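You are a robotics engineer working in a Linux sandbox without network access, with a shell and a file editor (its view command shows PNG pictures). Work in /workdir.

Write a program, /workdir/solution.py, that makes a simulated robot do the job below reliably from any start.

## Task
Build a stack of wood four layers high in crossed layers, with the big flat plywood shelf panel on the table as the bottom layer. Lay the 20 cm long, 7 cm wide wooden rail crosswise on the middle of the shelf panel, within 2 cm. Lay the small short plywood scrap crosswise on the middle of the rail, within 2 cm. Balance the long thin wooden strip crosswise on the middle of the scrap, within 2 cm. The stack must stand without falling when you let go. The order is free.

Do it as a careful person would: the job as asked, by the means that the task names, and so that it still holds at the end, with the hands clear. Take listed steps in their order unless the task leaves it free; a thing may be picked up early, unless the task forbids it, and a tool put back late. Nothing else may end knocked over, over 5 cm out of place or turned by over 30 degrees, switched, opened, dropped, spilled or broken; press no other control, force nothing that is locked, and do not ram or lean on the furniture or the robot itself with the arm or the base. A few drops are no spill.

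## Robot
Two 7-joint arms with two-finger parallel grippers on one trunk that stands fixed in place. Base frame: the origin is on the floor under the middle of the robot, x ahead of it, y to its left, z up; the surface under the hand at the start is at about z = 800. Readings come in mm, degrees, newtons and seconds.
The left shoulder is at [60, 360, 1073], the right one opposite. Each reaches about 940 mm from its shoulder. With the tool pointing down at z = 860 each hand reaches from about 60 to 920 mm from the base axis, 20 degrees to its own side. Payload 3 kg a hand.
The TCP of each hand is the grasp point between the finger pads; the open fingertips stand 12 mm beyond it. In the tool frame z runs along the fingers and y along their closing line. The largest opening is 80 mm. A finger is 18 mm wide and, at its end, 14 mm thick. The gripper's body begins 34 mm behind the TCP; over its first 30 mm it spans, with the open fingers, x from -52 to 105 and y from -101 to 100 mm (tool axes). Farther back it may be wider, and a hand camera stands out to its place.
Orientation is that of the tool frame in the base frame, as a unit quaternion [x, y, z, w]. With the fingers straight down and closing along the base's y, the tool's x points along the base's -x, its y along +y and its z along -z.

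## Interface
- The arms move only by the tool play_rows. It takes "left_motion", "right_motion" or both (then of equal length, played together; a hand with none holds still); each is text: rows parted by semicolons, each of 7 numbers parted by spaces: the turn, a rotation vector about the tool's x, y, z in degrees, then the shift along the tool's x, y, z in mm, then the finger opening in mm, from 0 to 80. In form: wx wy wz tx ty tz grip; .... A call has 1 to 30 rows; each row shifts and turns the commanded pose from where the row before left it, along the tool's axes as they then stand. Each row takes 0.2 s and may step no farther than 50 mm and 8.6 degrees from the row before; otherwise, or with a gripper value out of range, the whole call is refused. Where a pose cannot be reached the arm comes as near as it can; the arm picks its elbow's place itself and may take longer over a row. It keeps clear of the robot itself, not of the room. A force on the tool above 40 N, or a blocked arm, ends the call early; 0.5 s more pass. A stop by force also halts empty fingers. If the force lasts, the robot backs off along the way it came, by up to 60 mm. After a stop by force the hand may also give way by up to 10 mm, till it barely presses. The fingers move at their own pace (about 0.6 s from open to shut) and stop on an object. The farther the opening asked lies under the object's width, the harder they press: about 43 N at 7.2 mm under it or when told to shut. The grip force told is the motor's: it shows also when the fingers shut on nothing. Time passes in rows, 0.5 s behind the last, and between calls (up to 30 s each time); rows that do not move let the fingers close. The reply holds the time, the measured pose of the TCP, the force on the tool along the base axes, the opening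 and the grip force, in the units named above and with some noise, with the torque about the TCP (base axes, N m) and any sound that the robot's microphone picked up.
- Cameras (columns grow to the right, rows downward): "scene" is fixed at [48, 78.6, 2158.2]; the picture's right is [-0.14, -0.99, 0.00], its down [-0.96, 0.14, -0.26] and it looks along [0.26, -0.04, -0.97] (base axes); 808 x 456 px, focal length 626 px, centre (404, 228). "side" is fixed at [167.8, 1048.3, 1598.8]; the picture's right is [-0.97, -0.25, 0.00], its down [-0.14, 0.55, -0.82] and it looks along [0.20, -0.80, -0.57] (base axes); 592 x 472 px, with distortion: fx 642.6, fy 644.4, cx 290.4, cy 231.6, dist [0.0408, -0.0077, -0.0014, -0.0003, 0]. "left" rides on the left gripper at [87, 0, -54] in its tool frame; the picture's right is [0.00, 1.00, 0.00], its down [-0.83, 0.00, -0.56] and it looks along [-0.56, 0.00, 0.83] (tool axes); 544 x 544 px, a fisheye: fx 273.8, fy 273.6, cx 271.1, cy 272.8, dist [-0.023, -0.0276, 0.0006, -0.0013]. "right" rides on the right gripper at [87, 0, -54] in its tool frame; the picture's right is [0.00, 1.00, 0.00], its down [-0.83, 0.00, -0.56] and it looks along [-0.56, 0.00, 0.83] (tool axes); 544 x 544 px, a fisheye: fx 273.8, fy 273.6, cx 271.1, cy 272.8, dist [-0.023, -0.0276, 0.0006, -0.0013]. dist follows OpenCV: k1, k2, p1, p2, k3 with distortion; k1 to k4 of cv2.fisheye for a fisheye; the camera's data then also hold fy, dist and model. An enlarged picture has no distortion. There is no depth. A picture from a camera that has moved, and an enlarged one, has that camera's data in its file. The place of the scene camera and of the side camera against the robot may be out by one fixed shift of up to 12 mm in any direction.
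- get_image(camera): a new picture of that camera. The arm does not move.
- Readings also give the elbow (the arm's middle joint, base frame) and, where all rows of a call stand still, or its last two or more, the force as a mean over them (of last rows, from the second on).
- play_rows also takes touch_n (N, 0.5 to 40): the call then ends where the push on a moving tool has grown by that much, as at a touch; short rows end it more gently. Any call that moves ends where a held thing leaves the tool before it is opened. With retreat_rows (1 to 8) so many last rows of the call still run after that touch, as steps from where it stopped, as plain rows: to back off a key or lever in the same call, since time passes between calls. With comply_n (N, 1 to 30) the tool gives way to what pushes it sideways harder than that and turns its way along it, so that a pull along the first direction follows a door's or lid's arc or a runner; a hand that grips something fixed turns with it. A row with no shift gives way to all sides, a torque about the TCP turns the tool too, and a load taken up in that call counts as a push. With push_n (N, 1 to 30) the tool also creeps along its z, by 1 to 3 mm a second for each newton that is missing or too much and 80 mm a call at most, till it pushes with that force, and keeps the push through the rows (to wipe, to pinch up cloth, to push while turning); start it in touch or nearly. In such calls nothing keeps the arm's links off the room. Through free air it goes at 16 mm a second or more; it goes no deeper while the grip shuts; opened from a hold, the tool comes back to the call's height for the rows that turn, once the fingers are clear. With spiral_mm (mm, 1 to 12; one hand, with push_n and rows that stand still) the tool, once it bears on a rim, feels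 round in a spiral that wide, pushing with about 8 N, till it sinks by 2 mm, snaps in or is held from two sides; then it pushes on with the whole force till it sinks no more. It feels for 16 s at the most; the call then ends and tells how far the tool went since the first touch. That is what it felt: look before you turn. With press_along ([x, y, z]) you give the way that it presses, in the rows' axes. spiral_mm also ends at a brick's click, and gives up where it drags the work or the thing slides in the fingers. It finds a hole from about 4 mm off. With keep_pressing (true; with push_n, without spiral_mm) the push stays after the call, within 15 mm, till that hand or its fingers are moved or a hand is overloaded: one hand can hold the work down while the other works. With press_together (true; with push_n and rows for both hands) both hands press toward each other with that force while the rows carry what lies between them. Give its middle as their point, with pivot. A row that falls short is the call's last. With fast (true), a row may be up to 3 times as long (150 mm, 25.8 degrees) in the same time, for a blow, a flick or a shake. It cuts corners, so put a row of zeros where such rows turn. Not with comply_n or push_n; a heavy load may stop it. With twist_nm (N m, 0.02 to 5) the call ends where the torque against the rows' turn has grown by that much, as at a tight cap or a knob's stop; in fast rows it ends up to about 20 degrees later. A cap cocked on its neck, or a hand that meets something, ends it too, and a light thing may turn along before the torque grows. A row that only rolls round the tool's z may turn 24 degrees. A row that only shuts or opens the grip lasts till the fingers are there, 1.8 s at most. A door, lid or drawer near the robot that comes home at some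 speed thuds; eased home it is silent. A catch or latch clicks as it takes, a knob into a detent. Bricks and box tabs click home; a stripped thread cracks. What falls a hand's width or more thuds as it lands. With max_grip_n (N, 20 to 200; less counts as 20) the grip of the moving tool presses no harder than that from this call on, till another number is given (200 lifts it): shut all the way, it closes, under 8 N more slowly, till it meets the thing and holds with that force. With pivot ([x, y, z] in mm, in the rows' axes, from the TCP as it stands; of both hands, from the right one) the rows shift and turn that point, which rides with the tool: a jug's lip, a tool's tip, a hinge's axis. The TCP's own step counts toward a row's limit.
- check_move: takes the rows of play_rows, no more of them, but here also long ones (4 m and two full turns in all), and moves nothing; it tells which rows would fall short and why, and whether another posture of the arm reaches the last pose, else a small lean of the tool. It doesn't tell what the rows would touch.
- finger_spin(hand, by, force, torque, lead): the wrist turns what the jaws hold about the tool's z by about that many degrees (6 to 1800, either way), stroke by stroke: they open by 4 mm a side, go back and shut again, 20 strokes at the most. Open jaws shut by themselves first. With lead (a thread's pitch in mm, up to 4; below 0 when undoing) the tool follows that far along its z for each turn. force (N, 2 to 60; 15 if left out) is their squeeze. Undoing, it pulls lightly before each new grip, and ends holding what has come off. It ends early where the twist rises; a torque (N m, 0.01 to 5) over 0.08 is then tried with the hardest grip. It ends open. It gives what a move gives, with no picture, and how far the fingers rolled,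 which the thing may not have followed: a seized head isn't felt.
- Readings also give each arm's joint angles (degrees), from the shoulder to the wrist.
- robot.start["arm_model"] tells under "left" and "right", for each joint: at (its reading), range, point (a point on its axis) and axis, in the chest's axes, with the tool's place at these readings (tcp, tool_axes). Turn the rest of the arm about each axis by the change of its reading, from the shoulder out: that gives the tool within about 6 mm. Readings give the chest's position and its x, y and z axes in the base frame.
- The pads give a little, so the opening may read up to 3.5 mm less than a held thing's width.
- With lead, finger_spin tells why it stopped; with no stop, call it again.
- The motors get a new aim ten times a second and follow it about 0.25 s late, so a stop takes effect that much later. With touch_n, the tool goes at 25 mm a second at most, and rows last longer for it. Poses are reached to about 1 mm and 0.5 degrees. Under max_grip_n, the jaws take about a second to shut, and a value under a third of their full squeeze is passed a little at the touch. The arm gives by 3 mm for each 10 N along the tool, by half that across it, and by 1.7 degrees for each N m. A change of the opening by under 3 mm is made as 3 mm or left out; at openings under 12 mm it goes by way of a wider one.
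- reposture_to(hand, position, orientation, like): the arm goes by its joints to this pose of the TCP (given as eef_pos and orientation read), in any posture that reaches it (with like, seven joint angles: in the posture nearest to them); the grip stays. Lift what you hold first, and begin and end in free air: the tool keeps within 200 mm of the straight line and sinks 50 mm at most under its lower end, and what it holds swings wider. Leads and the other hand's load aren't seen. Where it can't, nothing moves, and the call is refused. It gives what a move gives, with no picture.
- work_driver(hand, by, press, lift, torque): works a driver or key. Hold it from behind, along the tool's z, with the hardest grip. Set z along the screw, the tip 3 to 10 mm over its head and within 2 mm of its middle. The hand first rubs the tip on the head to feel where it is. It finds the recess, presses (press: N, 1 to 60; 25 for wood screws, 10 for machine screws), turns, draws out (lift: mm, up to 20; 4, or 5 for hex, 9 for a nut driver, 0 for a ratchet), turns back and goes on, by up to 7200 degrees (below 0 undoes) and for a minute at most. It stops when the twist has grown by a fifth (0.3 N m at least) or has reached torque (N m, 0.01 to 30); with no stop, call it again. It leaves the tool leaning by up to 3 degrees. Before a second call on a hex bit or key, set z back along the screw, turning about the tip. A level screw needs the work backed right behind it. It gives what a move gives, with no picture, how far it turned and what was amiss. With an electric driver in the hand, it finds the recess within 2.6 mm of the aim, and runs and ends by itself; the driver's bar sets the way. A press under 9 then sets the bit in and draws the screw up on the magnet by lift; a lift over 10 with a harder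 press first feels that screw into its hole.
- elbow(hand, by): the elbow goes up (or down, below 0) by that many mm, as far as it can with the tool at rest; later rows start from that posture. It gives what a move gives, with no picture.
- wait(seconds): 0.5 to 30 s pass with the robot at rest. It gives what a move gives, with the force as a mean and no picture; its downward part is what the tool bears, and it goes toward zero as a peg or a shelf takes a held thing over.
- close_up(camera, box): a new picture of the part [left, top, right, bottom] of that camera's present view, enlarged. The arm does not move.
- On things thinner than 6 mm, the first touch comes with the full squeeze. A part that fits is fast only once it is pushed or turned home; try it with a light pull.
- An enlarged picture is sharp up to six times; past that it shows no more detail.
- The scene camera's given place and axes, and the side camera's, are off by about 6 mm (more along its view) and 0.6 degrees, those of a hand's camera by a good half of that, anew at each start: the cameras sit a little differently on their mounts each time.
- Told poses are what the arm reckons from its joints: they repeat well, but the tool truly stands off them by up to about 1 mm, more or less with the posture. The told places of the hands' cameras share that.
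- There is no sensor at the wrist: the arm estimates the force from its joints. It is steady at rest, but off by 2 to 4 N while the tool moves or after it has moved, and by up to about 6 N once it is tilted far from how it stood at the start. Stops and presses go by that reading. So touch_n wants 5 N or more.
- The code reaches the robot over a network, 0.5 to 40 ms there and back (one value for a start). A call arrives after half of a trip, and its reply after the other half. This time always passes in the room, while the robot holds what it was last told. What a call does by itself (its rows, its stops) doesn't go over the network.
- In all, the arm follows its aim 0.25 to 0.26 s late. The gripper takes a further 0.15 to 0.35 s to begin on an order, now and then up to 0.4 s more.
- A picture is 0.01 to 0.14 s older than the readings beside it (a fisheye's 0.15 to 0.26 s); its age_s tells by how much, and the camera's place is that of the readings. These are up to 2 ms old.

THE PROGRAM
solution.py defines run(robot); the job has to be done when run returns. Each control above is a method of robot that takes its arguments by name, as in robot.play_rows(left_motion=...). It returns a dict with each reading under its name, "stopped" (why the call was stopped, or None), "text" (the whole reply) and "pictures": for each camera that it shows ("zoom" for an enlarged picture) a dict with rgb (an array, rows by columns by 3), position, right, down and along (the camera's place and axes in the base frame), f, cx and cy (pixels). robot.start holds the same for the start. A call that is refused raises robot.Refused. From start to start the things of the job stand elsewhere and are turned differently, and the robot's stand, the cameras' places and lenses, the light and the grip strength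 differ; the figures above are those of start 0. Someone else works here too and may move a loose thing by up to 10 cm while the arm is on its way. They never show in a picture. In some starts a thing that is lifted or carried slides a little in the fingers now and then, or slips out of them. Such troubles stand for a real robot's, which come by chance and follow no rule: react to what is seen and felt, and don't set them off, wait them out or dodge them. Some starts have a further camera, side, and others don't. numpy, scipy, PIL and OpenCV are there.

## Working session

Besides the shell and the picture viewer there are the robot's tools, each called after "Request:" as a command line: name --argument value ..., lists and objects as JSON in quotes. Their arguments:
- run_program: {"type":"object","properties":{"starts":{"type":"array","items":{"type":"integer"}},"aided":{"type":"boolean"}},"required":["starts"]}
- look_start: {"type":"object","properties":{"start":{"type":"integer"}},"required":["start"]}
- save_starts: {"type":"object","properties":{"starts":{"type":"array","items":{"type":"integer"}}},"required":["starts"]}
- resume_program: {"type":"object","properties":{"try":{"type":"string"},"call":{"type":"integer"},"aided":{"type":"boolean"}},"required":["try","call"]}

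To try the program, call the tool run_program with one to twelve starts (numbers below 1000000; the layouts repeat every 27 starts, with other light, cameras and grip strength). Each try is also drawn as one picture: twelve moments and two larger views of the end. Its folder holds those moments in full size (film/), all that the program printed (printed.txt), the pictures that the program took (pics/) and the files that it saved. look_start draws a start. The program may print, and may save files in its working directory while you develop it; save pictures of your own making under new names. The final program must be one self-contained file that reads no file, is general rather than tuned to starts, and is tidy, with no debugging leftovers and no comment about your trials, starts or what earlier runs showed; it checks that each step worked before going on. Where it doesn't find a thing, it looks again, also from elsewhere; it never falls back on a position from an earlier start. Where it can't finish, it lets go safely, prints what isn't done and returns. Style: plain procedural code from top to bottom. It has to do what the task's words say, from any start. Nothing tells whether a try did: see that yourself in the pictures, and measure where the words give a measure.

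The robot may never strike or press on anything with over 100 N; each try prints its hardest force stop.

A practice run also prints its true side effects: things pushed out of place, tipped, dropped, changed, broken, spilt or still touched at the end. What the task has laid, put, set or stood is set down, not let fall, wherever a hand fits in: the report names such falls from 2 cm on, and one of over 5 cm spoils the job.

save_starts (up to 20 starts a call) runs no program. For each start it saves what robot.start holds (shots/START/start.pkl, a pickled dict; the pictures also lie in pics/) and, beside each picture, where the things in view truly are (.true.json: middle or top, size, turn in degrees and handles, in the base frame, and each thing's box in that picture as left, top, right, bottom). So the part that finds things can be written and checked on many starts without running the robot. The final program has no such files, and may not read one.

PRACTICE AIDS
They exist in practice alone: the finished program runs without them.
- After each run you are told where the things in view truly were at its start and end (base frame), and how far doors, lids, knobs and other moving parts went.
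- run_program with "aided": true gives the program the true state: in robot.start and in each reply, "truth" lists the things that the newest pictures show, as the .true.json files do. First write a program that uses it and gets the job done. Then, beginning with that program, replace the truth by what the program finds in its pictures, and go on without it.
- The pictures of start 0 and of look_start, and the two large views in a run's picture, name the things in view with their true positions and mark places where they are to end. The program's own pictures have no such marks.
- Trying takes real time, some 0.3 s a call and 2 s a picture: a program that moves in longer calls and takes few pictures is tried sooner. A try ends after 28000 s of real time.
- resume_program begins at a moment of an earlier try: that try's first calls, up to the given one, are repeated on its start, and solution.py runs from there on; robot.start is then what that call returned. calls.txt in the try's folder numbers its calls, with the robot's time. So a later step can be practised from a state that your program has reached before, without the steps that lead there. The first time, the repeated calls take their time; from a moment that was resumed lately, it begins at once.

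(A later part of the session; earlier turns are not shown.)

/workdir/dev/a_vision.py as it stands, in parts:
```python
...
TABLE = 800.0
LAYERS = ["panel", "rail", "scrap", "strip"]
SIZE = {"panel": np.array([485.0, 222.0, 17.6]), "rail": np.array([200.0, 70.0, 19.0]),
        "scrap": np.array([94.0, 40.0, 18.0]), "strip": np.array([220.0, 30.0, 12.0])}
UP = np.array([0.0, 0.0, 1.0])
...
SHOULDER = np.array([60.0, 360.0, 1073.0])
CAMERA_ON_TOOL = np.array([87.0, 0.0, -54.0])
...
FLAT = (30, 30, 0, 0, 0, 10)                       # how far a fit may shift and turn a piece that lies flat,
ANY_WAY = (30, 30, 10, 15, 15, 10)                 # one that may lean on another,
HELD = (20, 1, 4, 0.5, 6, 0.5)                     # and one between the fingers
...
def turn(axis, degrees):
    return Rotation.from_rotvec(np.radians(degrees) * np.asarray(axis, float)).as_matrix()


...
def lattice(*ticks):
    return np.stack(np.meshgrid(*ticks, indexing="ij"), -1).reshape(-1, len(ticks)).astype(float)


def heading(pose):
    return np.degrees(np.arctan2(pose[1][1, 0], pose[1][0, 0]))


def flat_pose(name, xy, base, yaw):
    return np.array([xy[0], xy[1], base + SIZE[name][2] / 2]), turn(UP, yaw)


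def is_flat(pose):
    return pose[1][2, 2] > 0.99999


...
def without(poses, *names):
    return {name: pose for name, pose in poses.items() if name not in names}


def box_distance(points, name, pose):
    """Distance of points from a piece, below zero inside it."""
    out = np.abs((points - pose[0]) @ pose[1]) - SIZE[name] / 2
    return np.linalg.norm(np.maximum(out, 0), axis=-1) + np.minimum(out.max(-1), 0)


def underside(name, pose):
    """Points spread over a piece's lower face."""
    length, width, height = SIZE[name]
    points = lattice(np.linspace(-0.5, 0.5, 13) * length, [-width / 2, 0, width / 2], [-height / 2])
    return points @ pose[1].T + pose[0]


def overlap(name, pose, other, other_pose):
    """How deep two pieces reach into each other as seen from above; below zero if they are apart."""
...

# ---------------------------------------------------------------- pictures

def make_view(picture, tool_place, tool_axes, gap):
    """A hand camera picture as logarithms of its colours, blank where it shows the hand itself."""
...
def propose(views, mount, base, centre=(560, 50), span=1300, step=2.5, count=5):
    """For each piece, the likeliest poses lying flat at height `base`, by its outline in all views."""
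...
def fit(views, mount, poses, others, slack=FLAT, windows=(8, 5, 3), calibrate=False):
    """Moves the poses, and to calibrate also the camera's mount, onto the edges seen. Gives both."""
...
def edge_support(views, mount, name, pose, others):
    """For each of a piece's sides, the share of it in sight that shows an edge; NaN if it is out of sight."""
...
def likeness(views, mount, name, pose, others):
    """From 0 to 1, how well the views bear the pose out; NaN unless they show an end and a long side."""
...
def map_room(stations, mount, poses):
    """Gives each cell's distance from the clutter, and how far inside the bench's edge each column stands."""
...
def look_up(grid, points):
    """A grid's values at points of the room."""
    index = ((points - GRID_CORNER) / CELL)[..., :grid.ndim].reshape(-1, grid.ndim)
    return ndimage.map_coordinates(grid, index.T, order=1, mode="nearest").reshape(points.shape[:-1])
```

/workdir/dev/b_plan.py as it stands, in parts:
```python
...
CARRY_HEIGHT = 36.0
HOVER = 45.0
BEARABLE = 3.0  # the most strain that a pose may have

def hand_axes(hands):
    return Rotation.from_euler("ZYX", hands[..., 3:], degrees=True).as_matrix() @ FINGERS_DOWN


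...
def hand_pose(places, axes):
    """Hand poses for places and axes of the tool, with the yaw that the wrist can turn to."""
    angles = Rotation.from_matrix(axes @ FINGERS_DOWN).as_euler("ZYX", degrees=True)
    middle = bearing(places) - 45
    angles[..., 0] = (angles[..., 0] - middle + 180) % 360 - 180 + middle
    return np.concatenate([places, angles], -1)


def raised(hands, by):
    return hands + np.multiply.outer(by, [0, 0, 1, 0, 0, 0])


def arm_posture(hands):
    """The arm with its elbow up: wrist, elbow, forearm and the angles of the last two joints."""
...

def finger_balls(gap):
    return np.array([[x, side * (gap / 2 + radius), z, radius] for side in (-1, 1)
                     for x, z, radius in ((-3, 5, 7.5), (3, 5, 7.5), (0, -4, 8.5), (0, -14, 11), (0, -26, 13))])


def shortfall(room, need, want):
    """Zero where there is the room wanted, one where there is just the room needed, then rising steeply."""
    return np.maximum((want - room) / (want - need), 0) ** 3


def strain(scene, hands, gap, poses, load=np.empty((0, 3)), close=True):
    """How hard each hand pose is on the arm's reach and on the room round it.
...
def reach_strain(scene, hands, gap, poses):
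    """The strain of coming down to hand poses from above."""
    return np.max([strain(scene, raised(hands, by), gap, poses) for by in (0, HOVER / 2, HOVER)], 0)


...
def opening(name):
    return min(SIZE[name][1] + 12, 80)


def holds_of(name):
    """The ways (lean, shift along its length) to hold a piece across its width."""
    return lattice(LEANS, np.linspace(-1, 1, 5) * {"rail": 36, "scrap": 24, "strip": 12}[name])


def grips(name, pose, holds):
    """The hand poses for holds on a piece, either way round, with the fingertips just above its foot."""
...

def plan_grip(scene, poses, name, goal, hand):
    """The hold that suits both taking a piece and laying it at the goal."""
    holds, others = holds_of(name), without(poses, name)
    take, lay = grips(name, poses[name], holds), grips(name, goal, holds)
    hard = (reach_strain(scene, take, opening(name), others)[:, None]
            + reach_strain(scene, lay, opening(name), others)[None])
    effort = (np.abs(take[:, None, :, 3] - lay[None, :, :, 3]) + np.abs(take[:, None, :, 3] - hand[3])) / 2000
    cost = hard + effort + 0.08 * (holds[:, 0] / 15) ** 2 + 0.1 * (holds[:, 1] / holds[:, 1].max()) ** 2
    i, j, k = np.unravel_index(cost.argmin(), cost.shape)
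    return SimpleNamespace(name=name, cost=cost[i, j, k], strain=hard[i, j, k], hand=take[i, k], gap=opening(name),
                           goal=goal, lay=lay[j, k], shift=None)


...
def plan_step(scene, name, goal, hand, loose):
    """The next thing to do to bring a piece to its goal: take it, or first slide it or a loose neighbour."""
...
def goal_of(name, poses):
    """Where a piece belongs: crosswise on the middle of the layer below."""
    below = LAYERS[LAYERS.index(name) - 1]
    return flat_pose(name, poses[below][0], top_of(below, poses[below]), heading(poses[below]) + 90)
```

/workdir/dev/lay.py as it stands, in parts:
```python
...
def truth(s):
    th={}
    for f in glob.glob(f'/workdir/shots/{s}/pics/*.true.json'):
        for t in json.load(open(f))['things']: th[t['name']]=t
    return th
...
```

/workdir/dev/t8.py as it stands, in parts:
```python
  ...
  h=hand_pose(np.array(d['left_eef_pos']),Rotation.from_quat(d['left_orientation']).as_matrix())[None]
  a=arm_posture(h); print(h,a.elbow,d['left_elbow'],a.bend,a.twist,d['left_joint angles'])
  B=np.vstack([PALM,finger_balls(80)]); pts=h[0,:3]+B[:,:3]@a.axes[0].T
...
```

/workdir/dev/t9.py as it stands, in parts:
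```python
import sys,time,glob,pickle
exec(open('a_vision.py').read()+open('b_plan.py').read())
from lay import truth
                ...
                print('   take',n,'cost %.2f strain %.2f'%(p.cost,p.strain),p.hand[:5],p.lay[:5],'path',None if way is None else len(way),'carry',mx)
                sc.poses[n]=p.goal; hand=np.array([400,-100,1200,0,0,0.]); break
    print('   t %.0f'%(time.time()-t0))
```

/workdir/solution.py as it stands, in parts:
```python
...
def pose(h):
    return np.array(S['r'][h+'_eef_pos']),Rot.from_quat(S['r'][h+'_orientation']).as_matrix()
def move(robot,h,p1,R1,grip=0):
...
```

```bash
cd /workdir/dev; python - <<'E'
s=open('b_plan.py').read()
s=s.replace('''def finger_balls(gap):
    return np.array([[x, side * (gap / 2 + radius), z, radius] for side in (-1, 1)
                     for x, z, radius in ((-3, 5, 7.5), (3, 5, 7.5), (0, -4, 8.5), (0, -14, 11), (0, -26, 13))])
''','''def finger_balls(gap):
    """Balls that fill the fingers, short of their very ends, which may come close to what lies under them."""
    return np.array([[x, side * (gap / 2 + radius), z, radius] for side in (-1, 1)
                     for x, z, radius in ((-3, 1.5, 7.5), (3, 1.5, 7.5), (0, -4, 8.5), (0, -14, 11), (0, -26, 13))])
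''')
s=s.replace('''def plan_grip(scene, poses, name, goal, hand):
    """The hold that suits both taking a piece and laying it at the goal."""
    holds, others = holds_of(name), without(poses, name)
''','''def plan_grip(scene, poses, name, goal, hand):
    """The hold that suits both taking a piece and laying it at the goal."""
    holds, others = holds_of(name), without(poses, name)
''')
s=s.replace('''                           goal=goal, lay=lay[j, k], shift=None)''','''                           hold=holds[k], lay=lay[j, k], shift=None)''')
s+='''

def in_place(name, poses):
    pose, goal = poses[name], goal_of(name, poses)
    askew = (heading(pose) - heading(goal) + 90) % 180 - 90
    return (is_flat(pose) and abs(pose[0][2] - goal[0][2]) < 4
            and np.linalg.norm(pose[0] - goal[0]) < 10 and abs(askew) < 6)


def in_the_way(name, poses):
    """The piece that has to be put aside before `name` can go to its goal, or None."""
    goal, loose = goal_of(name, poses), LAYERS[LAYERS.index(name):]
    found = [other for other in loose[1:]
             if overlap(other, poses[other], name, poses[name]) > 3 and poses[other][0][2] > poses[name][0][2] + 3
             or overlap(other, poses[other], name, goal) > -10 and poses[other][0][2] > goal[0][2] - SIZE[name][2] / 2]
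    if not found:
        return None
    found += [other for other in loose if any(overlap(other, poses[other], f, poses[f]) > 3 for f in found)]
    highest = max(found, key=lambda other: poses[other][0][2])
    return None if highest == name else highest


def parking(scene, name, holds):
    """A free place on the bench for a piece, and the hand pose that lays it there with one of the holds."""
    others, options = without(scene.poses, name), []
    for x, y, yaw in lattice(np.arange(250, 900, 30), np.arange(-200, 500, 30), [0, 90]):
        pose = flat_pose(name, (x, y), TABLE, yaw)
        points = underside(name, pose) + 10 * UP
        apart = -max(overlap(name, pose, *other) for other in others.items())
        if apart > 8 and look_up(scene.bench, pose[0]) > 55 and look_up(scene.clutter, points).min() > 25:
            hands = grips(name, pose, holds).reshape(-1, 6)
            hard = reach_strain(scene, hands, opening(name), others)
            cost = (hard.min() + 0.5 * shortfall(apart, 20, 110) + 0.5 * shortfall(look_up(scene.bench, pose[0]), 55, 110)
                    + np.linalg.norm(pose[0] - scene.poses["panel"][0]) / 2000)
            options.append((cost, pose, hands[hard.argmin()]))
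    return min(options, key=lambda option: option[0], default=(0, None, None))[1:]
'''
open('b_plan.py','w').write(s)
E
sed -i 's/sc.poses\[n\]=p.goal;/sc.poses[n]=goal_of(n,sc.poses);/' t9.py
cat > c_act.py <<'E'


# ---------------------------------------------------------------- moving

def read_hand(reply, side="left"):
    return hand_pose(np.array(reply[side + "_eef_pos"]), Rotation.from_quat(reply[side + "_orientation"]).as_matrix())


def move(bot, waypoints, gap, step=30, side="left", **options):
    """Takes a hand through the waypoints. False if it was stopped on the way."""
    hands = [read_hand(bot.reply, side)]
    for waypoint in waypoints:
        change = waypoint - hands[-1]
        count = int(max(np.linalg.norm(change[:3]) / step, np.linalg.norm(change[3:]) / 6.5)) + 1
        hands.extend(np.linspace(hands[-1], waypoint, count + 1)[1:])
    hands = np.array(hands + hands[-1:] * 2)
    axes = hand_axes(hands)
    turns = Rotation.from_matrix(axes[:-1].transpose(0, 2, 1) @ axes[1:]).as_rotvec(degrees=True)
    shifts = np.einsum("ni,nij->nj", np.diff(hands[:, :3], axis=0), axes[:-1])
    rows = [" ".join(f"{value:.3f}" for value in (*w, *t, gap)) for w, t in zip(turns, shifts)]
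    for first in range(0, len(rows), 30):
        bot.reply = bot.robot.play_rows(**{side + "_motion": ";".join(rows[first:first + 30])}, **options)
        bot.hand = read_hand(bot.reply)
        if bot.reply["stopped"]:
            return False
    return True


def grip(bot, gap):
    """Sets the fingers and gives the opening that they came to."""
    move(bot, [bot.hand] * 3, gap)
    return bot.reply["left_finger_gap"]


def travel(bot, goal, gap, name=None, held=None):
    """Goes round the clutter to a hand pose, with the piece `name` at the pose `held` in the tool's axes."""
    load, width = (underside(name, held), SIZE[name][1]) if name else (np.empty((0, 3)), gap)
    path = plan_path(bot, bot.hand, goal, width, without(bot.poses, name), load)
    if path is None or not move(bot, path, gap, 20 if name else 35):
        return False
    sag = arm_posture(bot.hand[None]).elbow[0] - bot.reply["left_elbow"]
    if np.linalg.norm(sag) > 60 and sag[2] > 3:
        bot.reply = bot.robot.elbow(hand="left", by=float(sag[2]))
        bot.hand = read_hand(bot.reply)
    return np.linalg.norm(bot.hand[:3] - goal[:3]) < 10


def feel_down(bot, depth, gap):
    """Lowers the hand slowly. True if it met something within the depth."""
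    return not move(bot, [raised(bot.hand, -depth)], gap, 1.5, touch_n=6)


def rise(bot, by, gap):
    return move(bot, [raised(bot.hand, by)], gap, 12)


# ---------------------------------------------------------------- looking

def snap(bot):
    picture = bot.robot.get_image(camera="left")["pictures"]["left"]
    return make_view(picture, bot.hand[:3], hand_axes(bot.hand), bot.reply["left_finger_gap"])


def eye_poses(eyes, yaws, pitches):
    """Hand poses that put the camera at the eyes."""
    hands = np.column_stack([eyes, yaws, pitches, np.zeros(len(eyes))])
    hands[:, :3] -= hand_axes(hands) @ CAMERA_ON_TOOL
    return hands


def station(bot, x, y, yaw):
    """Three views from high over a place, or from as near to it as the arm reaches."""
    ways = lattice(np.arange(0, 0.8, 0.02), [0, -15])
    eyes = np.array([x, y, TABLE + 470]) + ways[:, :1] * (SHOULDER - [x, y, SHOULDER[2]])
    hands = eye_poses(eyes, np.full(len(ways), yaw), ways[:, 1])
    middle = hands[np.argmax(arm_posture(hands).reach < 670)]
    corners = [middle + np.append(29 * turn(UP, angle)[:, 0], [0, 0, 0]) for angle in (45, 165, 285)]
    return [snap(bot) for corner in corners if travel(bot, corner, 0)]


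def confirm(bot, views, names, extra={}):
    """Refits the named pieces to the views. Gives each one's likeness, and keeps the poses borne out."""
    marks = {}
    for name in names:
        others = {**without(bot.poses, name), **extra}
        slack = FLAT if is_flat(bot.poses[name]) else ANY_WAY
        pose = fit(views, bot.mount, {name: bot.poses[name]}, others, slack)[0][name]
        marks[name] = likeness(views, bot.mount, name, pose, others)
        if marks[name] > CONVINCING:
            bot.poses[name] = pose
    return marks


def candidates(bot, views, name, proposals, leaning):
    """(likeness, pose) for each proposal that does not run into a known piece."""
    found = []
    for proposal in proposals:
        for slack in (FLAT, ANY_WAY)[:1 + leaning]:
            fitted, mount = fit(views, bot.mount, {name: proposal}, bot.poses, slack, (10, 6, 4, 3), not bot.poses)
            pose = fitted[name]
            points = underside(name, pose) + SIZE[name][2] / 2 * pose[1][:, 2]
            if all(box_distance(points, *other).min() > -3 for other in bot.poses.items()):
                mark = np.nan_to_num(likeness(views, mount, name, pose, bot.poses))
                found.append((mark - 0.1 * (slack is ANY_WAY), pose))
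    return found


def find_pieces(bot, views):
    """Keeps the poses that the views bear out, and searches the views for the other pieces."""
    marks = confirm(bot, views, list(bot.poses))
    bot.poses = {name: pose for name, pose in bot.poses.items() if marks[name] > SURE}
    bases = TABLE + np.cumsum([0] + [SIZE[name][2] for name in LAYERS[:-1]])
    proposals = {}
    for name in LAYERS:
        if name in bot.poses:
            continue
        found = [(0, None)]
        for base in bases[:LAYERS.index(name) + 1]:
            if base not in proposals:
                proposals[base] = propose(views, bot.mount, base)
            found += candidates(bot, views, name, proposals[base][name], bot.begun and name != "panel")
            if max(mark for mark, _ in found) > SURE and not bot.begun:
                break
        mark, pose = max(found, key=lambda entry: entry[0])
        if mark > CONVINCING:
            bot.poses[name] = pose
            calibrate(bot, views)


def calibrate(bot, views):
    """Refines the camera's mount together with the pieces that lie flat."""
    flat = {name: pose for name, pose in bot.poses.items() if is_flat(pose)}
    flat, bot.mount = fit(views, bot.mount, flat, bot.poses, FLAT, (6, 4, 3), calibrate=True)
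    bot.poses.update(flat)


def survey(bot):
    """Finds all the pieces and maps the clutter. False if a piece is nowhere to be seen."""
    stations = [station(bot, 330, 280, 0), station(bot, 330, -60, 20)]
    find_pieces(bot, first_views(stations))
    x, y = max((pose[0][:2] for pose in bot.poses.values()), key=lambda xy: xy[0], default=(600, 250))
    x, y = (x, y) if len(bot.poses) == len(LAYERS) else (x + 150, max(y, 250))
    stations += [station(bot, x - 110, y - 50, 10), station(bot, x, y + 120, -90)]
    find_pieces(bot, first_views(stations))
    for place in ((250, 100, 0), (500, -100, 0), (500, 450, -45), (750, 200, -90)):
        if len(bot.poses) < len(LAYERS):
            stations.append(station(bot, *place))
            find_pieces(bot, first_views(stations[-3:]))
    if len(bot.poses) < len(LAYERS):
        return False
    calibrate(bot, sum(stations, []))
    bot.clutter, bot.bench = map_room([views for views in stations if len(views) == 3], bot.mount, bot.poses)
    return True


def first_views(stations):
    return [views[0] for views in stations if views]


def inspect(bot, point, names):
    """Looks at a place from its two sides. True if the named pieces lie about where they were thought to."""
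    views = []
    for side in (-1, 1):
        ways = lattice(np.arange(-120, 61, 30), np.arange(-60, 121, 30), [0, 60, 130, 210], [0, -15])
        hands = eye_poses(point + [-100, 65 * side, 230] + ways[:, :3], np.zeros(len(ways)), ways[:, 3])
        cost = strain(bot, hands, 0, bot.poses, close=False) + np.linalg.norm(ways * [1, 1, 1, 2], axis=1) / 300
        if travel(bot, hands[cost.argmin()], 0):
            views.append(snap(bot))
    return bool(views) and all(mark > CONVINCING for mark in confirm(bot, views, names).values())


# ---------------------------------------------------------------- handling the pieces

def approach(bot, name, goal, loose):
    """Hovers over the piece to be handled next and looks at it. Gives the plan, or None if things have changed."""
    looked_at = None
    for _ in range(5):
        plan = plan_step(bot, name, goal, bot.hand, loose)
        if plan is None:
            return None
        hover = raised(plan.hand, HOVER)
        near = np.linalg.norm((hover - bot.hand) * [1, 1, 1, 3, 3, 3]) < 60
        if not travel(bot, hover, plan.gap):
            return None
        if near and looked_at == plan.name:
            return plan
        pose = bot.poses[plan.name]
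        beside = [other for other in loose if overlap(other, bot.poses[other], plan.name, pose) > -60]
        if not confirm(bot, [snap(bot)], beside)[plan.name] > CONVINCING:
            return None
        looked_at = plan.name
    return None


def slide(bot, plan):
    """Presses lightly on a piece's top and drags it along."""
    pose = bot.poses[plan.name]
    touched = move(bot, [raised(plan.hand, 8)], 0, 5, touch_n=7) and feel_down(bot, 14, 0)
    slid = touched and abs(bot.hand[2] - plan.hand[2]) < 6
    if slid:
        pressed = raised(bot.hand, -2)
        slid = move(bot, [pressed, pressed + np.append(plan.shift, [0, 0, 0])], 0, 5)
        bot.poses[plan.name] = (pose[0] + plan.shift, pose[1])
    rise(bot, plan.hand[2] + HOVER - bot.hand[2], 0)
    return slid and (confirm(bot, [snap(bot)], [plan.name])[plan.name] > CONVINCING
                     or inspect(bot, bot.poses[plan.name][0], [plan.name]))


def holding(bot, name):
    return abs(bot.reply["left_finger_gap"] - SIZE[name][1]) < 5


def in_room(held, hand):
    return hand[:3] + hand_axes(hand) @ held[0], hand_axes(hand) @ held[1]


def in_hand(pose, hand):
    return (pose[0] - hand[:3]) @ hand_axes(hand), hand_axes(hand).T @ pose[1]


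def take(bot, plan):
    """Grips a piece and lifts it. Gives its pose in the tool's axes, or None if the hand is empty."""
    name, pose = plan.name, bot.poses[plan.name]
    move(bot, [plan.hand + np.append(25 * pose[1][:, 2], [0, 0, 0]), plan.hand], plan.gap, 3, touch_n=7)
    if bot.hand[2] < plan.hand[2] + 4:
        grip(bot, 0)
    if not holding(bot, name) or bot.hand[2] > plan.hand[2] + 4:
        grip(bot, plan.gap)
        rise(bot, HOVER, plan.gap)
        return None
    held = in_hand(pose, bot.hand)
    rise(bot, max(TABLE + CARRY_HEIGHT - underside(name, pose)[:, 2].min(), LAST_STEP), 0)
    return held


def laying_pose(hand, held, goal):
    """The hand pose, near the given one, that brings the held piece to the goal."""
    axes = [goal[1] @ turn(UP, flip) @ held[1].T for flip in (0, 180)]
    axes = max(axes, key=lambda a: np.trace(a.T @ hand_axes(hand)))
    return hand_pose(goal[0] - axes @ held[0], axes)


def let_go(bot, name):
    """Lowers a held piece till it rests on something, opens the fingers and lifts the hand off."""
    if holding(bot, name) and feel_down(bot, bot.hand[2] - TABLE, 0):
        rise(bot, 0.7, 0)
    grip(bot, opening(name))
    rise(bot, HOVER + 10, opening(name))


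def carry(bot, plan, goal, support):
    """Takes a piece to its goal, on the support if it has one, and lays it there. False if that went amiss."""
    name, lay = plan.name, plan.lay
    held = take(bot, plan)
    if held is None:
        return False
    sound = holding(bot, name) and travel(bot, raised(lay, LAST_STEP if support else CARRY_HEIGHT), 0, name, held)
    if sound and holding(bot, name) and support:
        views, others = [snap(bot)], without(bot.poses, name)
        pose = fit(views, bot.mount, {name: in_room(held, bot.hand)}, {}, HELD, (12, 6, 3))[0][name]
        if likeness(views, bot.mount, name, pose, {}) > CONVINCING:
            held = in_hand(pose, bot.hand)
        bot.poses[name] = in_room(held, bot.hand)
        confirm(bot, views, [support])
        shares = edge_support(views, bot.mount, support, bot.poses[support], without(bot.poses, support))
        goal = goal_of(name, bot.poses)
        lay = laying_pose(lay, held, goal)
        sound = (not np.nanmean(shares) < 0.4 and strain(bot, lay[None], opening(name), others)[0] < BEARABLE
                 and move(bot, [raised(lay, LAST_STEP)], 0, 5))
    if holding(bot, name) and not sound:
        goal, lay = parking(bot, name, plan.hold[None])
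        if goal is not None:
            travel(bot, raised(lay, CARRY_HEIGHT), 0, name, held)
    sound = sound and holding(bot, name)
    let_go(bot, name)
    if goal is not None:
        bot.poses[name] = goal
    return sound and inspect(bot, goal[0], LAYERS[:LAYERS.index(name) + 1] if support else [name])


# ---------------------------------------------------------------- the job

def build(bot):
    """Works until the stack is seen to stand. Gives what is not done, or None."""
    known, setbacks = False, 0
    for _ in range(40):
        if not known and not survey(bot):
            return "could not find the " + " and the ".join(name for name in LAYERS if name not in bot.poses)
        name = next((name for name in LAYERS[1:] if not in_place(name, bot.poses)), None)
        if name is None:
            return None
        if setbacks > 10:
            break
        loose, support = LAYERS[LAYERS.index(name):], LAYERS[LAYERS.index(name) - 1]
        goal, obstacle = goal_of(name, bot.poses), in_the_way(name, bot.poses)
        if obstacle:
            name, support, goal = obstacle, None, parking(bot, obstacle, holds_of(obstacle))[0]
        plan = approach(bot, name, goal, loose) if goal else None
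        bot.begun = True
        if plan is None:
            known = False
        elif plan.shift is not None:
            known = slide(bot, plan)
        else:
            known = carry(bot, plan, goal, support)
        setbacks += not known
    return "could not lay the " + name


def run(robot):
    bot = SimpleNamespace(robot=robot, reply=robot.start, hand=read_hand(robot.start), mount=np.zeros(6), poses={},
                          clutter=np.full((2, 2, 2), 999.0), bench=None, begun=False, random=np.random.default_rng(0))
    right = read_hand(bot.reply, "right")
    right[2] = bot.hand[2] = HIGH
    move(bot, [bot.hand], 0)
    move(bot, [right, np.array([330, -620, HIGH, 0, 0, 0])], 0, side="right")
    missing = build(bot)
    print("Not done: " + missing if missing else "The stack stands.")
E
python - <<'E'
s=open('/workdir/dev/b_plan.py').read()
s=s.replace('''BEARABLE = 3.0''','''LAST_STEP = 18.0
HIGH = TABLE + 430
CONVINCING = 0.55
SURE = 0.7
BEARABLE = 3.0''')
open('/workdir/dev/b_plan.py','w').write(s)
E
cat > z_dev.py <<'E'


# ================================================================ dev logging
import pickle as _pk, time as _time, warnings as _w
np.set_printoptions(precision=1, suppress=True, linewidth=200)
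_TN = {'plywood shelf panel': 'panel', 'fir rail': 'rail', 'plywood scrap': 'scrap', 'fir trim strip': 'strip'}
_D = SimpleNamespace(truth={}, pics=[], n=0, lines=[], bot=None, maps=[], t0=0)
def _log(*a):
    _D.lines.append('[%d] ' % _D.n + ' '.join(str(x) for x in a))
def _err(name, pose):
    t = _D.truth.get(name)
    if not t: return ''
    d = pose[0] - t['centre']
    return 'err(%.1f %.1f %.1f %.1f)' % (*d, (heading(pose) - t['yaw'] + 90) % 180 - 90)
class _Proxy:
    def __init__(s, r): s._r = r; s.start = r.start; s.Refused = r.Refused; s.note(r.start)
    def note(s, r):
        T = r.get('truth')
        if T:
            T = T['things'] if isinstance(T, dict) else T
            for t in T:
                if t['name'] in _TN:
                    n = _TN[t['name']]; _D.truth[n] = t
    def __getattr__(s, k):
        f = getattr(s._r, k)
        def g(**kw):
            r = f(**kw); _D.n += 1; s.note(r)
            if k == 'get_image':
                b = _D.bot
                _D.pics.append(dict(n=_D.n, pic=r['pictures']['left'], hand=b.hand.copy(), gap=b.reply['left_finger_gap'], truth=dict(_D.truth), poses=dict(b.poses), mount=b.mount.copy()))
            else:
                h = read_hand(r); dev = np.linalg.norm(arm_posture(h[None]).elbow[0] - r['left_elbow'])
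                _log('   .', k, 'rows', kw.get('left_motion', '').count(';') + 1, 'touch' if 'touch_n' in kw else '', h, 'F', np.array(r['left_wrist_force']), 'gap', r['left_finger_gap'], 'elb %.0f' % dev, 'q', np.array(r['left_joint angles']).round().astype(int), ('STOP ' + str(r['stopped'])) if r['stopped'] else '', r.get('sound') or '')
                if 'sound' in r['text'] or 'heard' in r['text']: _log('   SOUND', [l for l in r['text'].split('\n') if 'sound' in l or 'heard' in l])
            return r
        return g
def _wrap(name, show):
    f = globals()[name]
    def g(*a, **k):
        if name == 'move': _D.bot = a[0]; return f(*a, **k)
        r = f(*a, **k); _log(name, show(r, *a, **k)); return r
    globals()[name] = g
_wrap('move', None)
_wrap('confirm', lambda r, b, v, n, *a: ' | '.join('%s %.2f %s %s' % (k, m, b.poses[k][0], _err(k, b.poses[k])) for k, m in r.items()))
_wrap('candidates', lambda r, b, v, n, p, l: n + ' base %.0f ' % (p[0][0][2] - SIZE[n][2] / 2) + ' '.join('%.2f%s' % (m, q[0].round().astype(int) if m > 0.5 else '') for m, q in r))
def _sv(r, b):
    _D.maps.append((b.clutter[::1].astype('f2'), b.bench))
    return '%s mount %s ' % (r, b.mount.round(2).tolist()) + ' | '.join('%s %s %.0f %s%s' % (k, p[0], heading(p), _err(k, p), '' if is_flat(p) else ' TILT %.1f' % np.degrees(np.arccos(p[1][2, 2]))) for k, p in b.poses.items())
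_wrap('survey', _sv)
_wrap('plan_step', lambda p, *a: 'NONE' if p is None else '%s cost %.2f strain %.2f %s shift %s' % (p.name, p.cost, p.strain, p.hand, p.shift))
_wrap('take', lambda r, b, p: 'FAILED' if r is None else 'held %s' % r[0])
_wrap('laying_pose', lambda r, h, held, g: 'held %s pitch %.1f; change %s' % (held[0], np.degrees(np.arcsin(held[1][2, 0])), r - h))
_wrap('slide', lambda r, *a: r)
_wrap('carry', lambda r, *a: r)
_wrap('inspect', lambda r, *a: r)
_wrap('parking', lambda r, *a: r[1])
_pp = plan_path
def plan_path(*a):
    r = _pp(*a)
    if r is None: _log('NO PATH', a[1], a[2])
    return r
_run = run
def run(robot):
    t0 = _time.time()
    try:
        _run(_Proxy(robot))
    finally:
        open('log.txt', 'w').write('\n'.join(_D.lines) + '\n')
        _pk.dump(dict(pics=_D.pics, maps=_D.maps[:1]), open('dev.pkl', 'wb'))
        print('calls', _D.n, 'surveys', len(_D.maps), 'real %.0f' % (_time.time() - t0))
E
cat > build.sh <<'E'
#!/bin/bash
cd /workdir/dev
if [ "$1" = final ]; then cat a_vision.py b_plan.py c_act.py > ../solution.py; else cat a_vision.py b_plan.py c_act.py z_dev.py > ../solution.py; fi
python -c "import sys; sys.path.insert(0,'/workdir'); sys.dont_write_bytecode=True; import solution" && wc -l ../solution.py
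E
chmod +x build.sh; ./build.sh; python t9.py 0 21 25
```

```text
1037 ../solution.py
== 0
   take rail cost 0.60 strain 0.51 [306. 131. 817.   0.  16.] [ 360. -170.  835.    0.   16.] path 1 carry 0.0
   slide scrap [-39.  16.] cost 0.89 strain 0.39 [642. 327. 831. -60. -10.   0.] path 4
   take scrap cost 0.17 strain 0.06 [611. 341. 816.  -0.  -5.] [ 360. -158.  852.  -90.   -5.] path 1 carry 0.06
   take strip cost 0.15 strain 0.02 [427. 281. 816.   0.   8.] [ 348. -170.  871.    0.    8.] path 1 carry 0.1
   t 3
== 21
   take rail cost 0.03 strain 0.00 [320. 160. 816.  -0.   8.] [ 360. -170.  834.    0.    8.] path 1 carry 0.0
   slide scrap [-30.  30.] cost 1.32 strain 0.82 [649. 315. 832. -60. -20.   0.] path 4
   take scrap cost 0.33 strain 0.11 [ 616.  341.  816. -180.    8.] [ 360. -194.  853.  -90.    8.] path 4 carry 0.04
   take strip cost 0.02 strain 0.00 [454. 349. 816.   0.   8.] [ 360. -170.  871.    0.    8.] path 4 carry 0.15
   t 3
== 25
   slide rail [-39. -16.] cost 0.52 strain 0.00 [487. 296. 833. -45.  12.   0.] path 1
   take rail cost 0.11 strain 0.04 [428. 282. 816.   0.   8.] [ 342. -170.  834.    0.    8.] path 1 carry 0.01
   slide scrap [-120.  -50.] cost 1.41 strain 0.91 [697. 361. 833. -75.   0.  12.] path 4
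   take scrap cost 0.15 strain 0.03 [586. 312. 816.  -0.  -5.] [ 360. -158.  852.  -90.   -5.] path 1 carry 0.2
   take strip cost 0.09 strain 0.00 [349. 361. 817.  -0.  16.] [ 360. -170.  872.    0.   16.] path 1 carry 0.06
   t 4
```

Request:
run_program --starts '[0]' --aided true

```text
start 0: the program ran to its end; ended at 184 s after 98 calls; force stops 0; side effects: none; picture: runs/008_start0/film.png
truly, at the start (base frame, mm): fir rail middle [306.0, 131.0, 809.0], turned -180.0 degrees; plywood shelf panel middle [360.0, -170.0, 809.0], turned 90.0 degrees; plywood scrap middle [662.0, 325.0, 809.0], turned -180.0 degrees; fir trim strip middle [439.0, 281.0, 806.0], turned -180.0 degrees; brad nailer middle [556.0, 60.0, 966.0], turned 78.0 degrees; beige brad nailer trigger middle [550.0, 32.0, 960.0], slid to -0.0 (shut 0.0, open 7.0); beige impact driver square bit middle [677.0, 42.0, 1008.0], turned to 0.0 degrees (shut 0.0, open 360.0); pack two left latch middle [506.0, 17.0, 824.0], turned to -0.0 degrees (shut 0.0, open 8.0); beige brad nailer safety tip middle [582.0, 182.0, 1058.0], slid to -0.0 (shut 0.0, open 7.0); screw carton lid middle [656.0, 217.0, 1035.0], turned to 147.1 degrees (shut 0.0, open 175.0); battery pack middle [545.0, 9.0, 821.0], turned 78.0 degrees; beige brad nailer depth dial middle [597.0, 149.0, 1068.0], turned to 90.0 degrees (shut 0.0, open 180.0); beige impact driver direction switch middle [733.0, -61.0, 971.0], slid to 4.0 (shut -4.0, open 4.0); beige impact driver trigger middle [736.0, -56.0, 949.0], slid to -0.0 (shut 0.0, open 7.0); impact driver middle [738.0, -61.0, 942.0], turned 121.0 degrees; glue bottle middle [645.0, -55.0, 817.0], turned -12.0 degrees
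truly, at the end (base frame, mm): fir rail middle [361.0, -169.0, 827.0], turned -180.0 degrees; plywood shelf panel middle [360.0, -170.0, 809.0], turned 90.0 degrees; plywood scrap middle [361.0, -171.0, 845.0], turned 91.0 degrees; fir trim strip middle [361.0, -170.0, 860.0], turned -179.0 degrees; beige brad nailer trigger middle [550.0, 32.0, 960.0], slid to -0.0 (shut 0.0, open 7.0); brad nailer middle [556.0, 60.0, 966.0], turned 78.0 degrees; pack two left latch middle [506.0, 17.0, 824.0], turned to -0.0 degrees (shut 0.0, open 8.0); battery pack middle [545.0, 9.0, 821.0], turned 78.0 degrees; beige brad nailer depth dial middle [597.0, 149.0, 1068.0], turned to 90.0 degrees (shut 0.0, open 180.0); beige impact driver square bit middle [677.0, 42.0, 1008.0], turned to 0.0 degrees (shut 0.0, open 360.0); glue bottle middle [645.0, -55.0, 817.0], turned -12.0 degrees; beige brad nailer safety tip middle [582.0, 182.0, 1058.0], slid to -0.0 (shut 0.0, open 7.0); tape measure middle [515.0, 165.0, 833.0], turned 160.0 degrees; beige impact driver direction switch middle [733.0, -61.0, 971.0], slid to 4.0 (shut -4.0, open 4.0); glue bottle cap middle [659.0, 11.0, 817.0], turned -12.0 degrees; beige impact driver trigger middle [736.0, -56.0, 949.0], slid to -0.0 (shut 0.0, open 7.0)
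truly, parts that move: beige brad nailer trigger slides from 0 (shut) to 7 (open) mm: -0 at the start, -0 to -0 on the way, -0 at the end; beige impact driver square bit turns from 0 (shut) to 360 (open) degrees: 0 at the start, 0 to 0 on the way, 0 at the end; pack two left latch turns from 0 (shut) to 8 (open) degrees: -0 at the start, -0 to -0 on the way, -0 at the end; beige brad nailer safety tip slides from 0 (shut) to 7 (open) mm: -0 at the start, -0 to -0 on the way, -0 at the end; screw carton lid turns from 0 (shut) to 175 (open) degrees: 147.1 at the start, 147.1 to 147.1 on the way, 147.1 at the end; beige brad nailer depth dial turns from 0 (shut) to 180 (open) degrees: 90 at the start, 90 to 90 on the way, 90 at the end; beige impact driver direction switch slides from -4 (shut) to 4 (open) mm: 4 at the start, 4 to 4 on the way, 4 at the end; beige impact driver trigger slides from 0 (shut) to 7 (open) mm: -0 at the start, -0 to -0 on the way, -0 at the end
The stack stands.
calls 98 surveys 1 real 161
```

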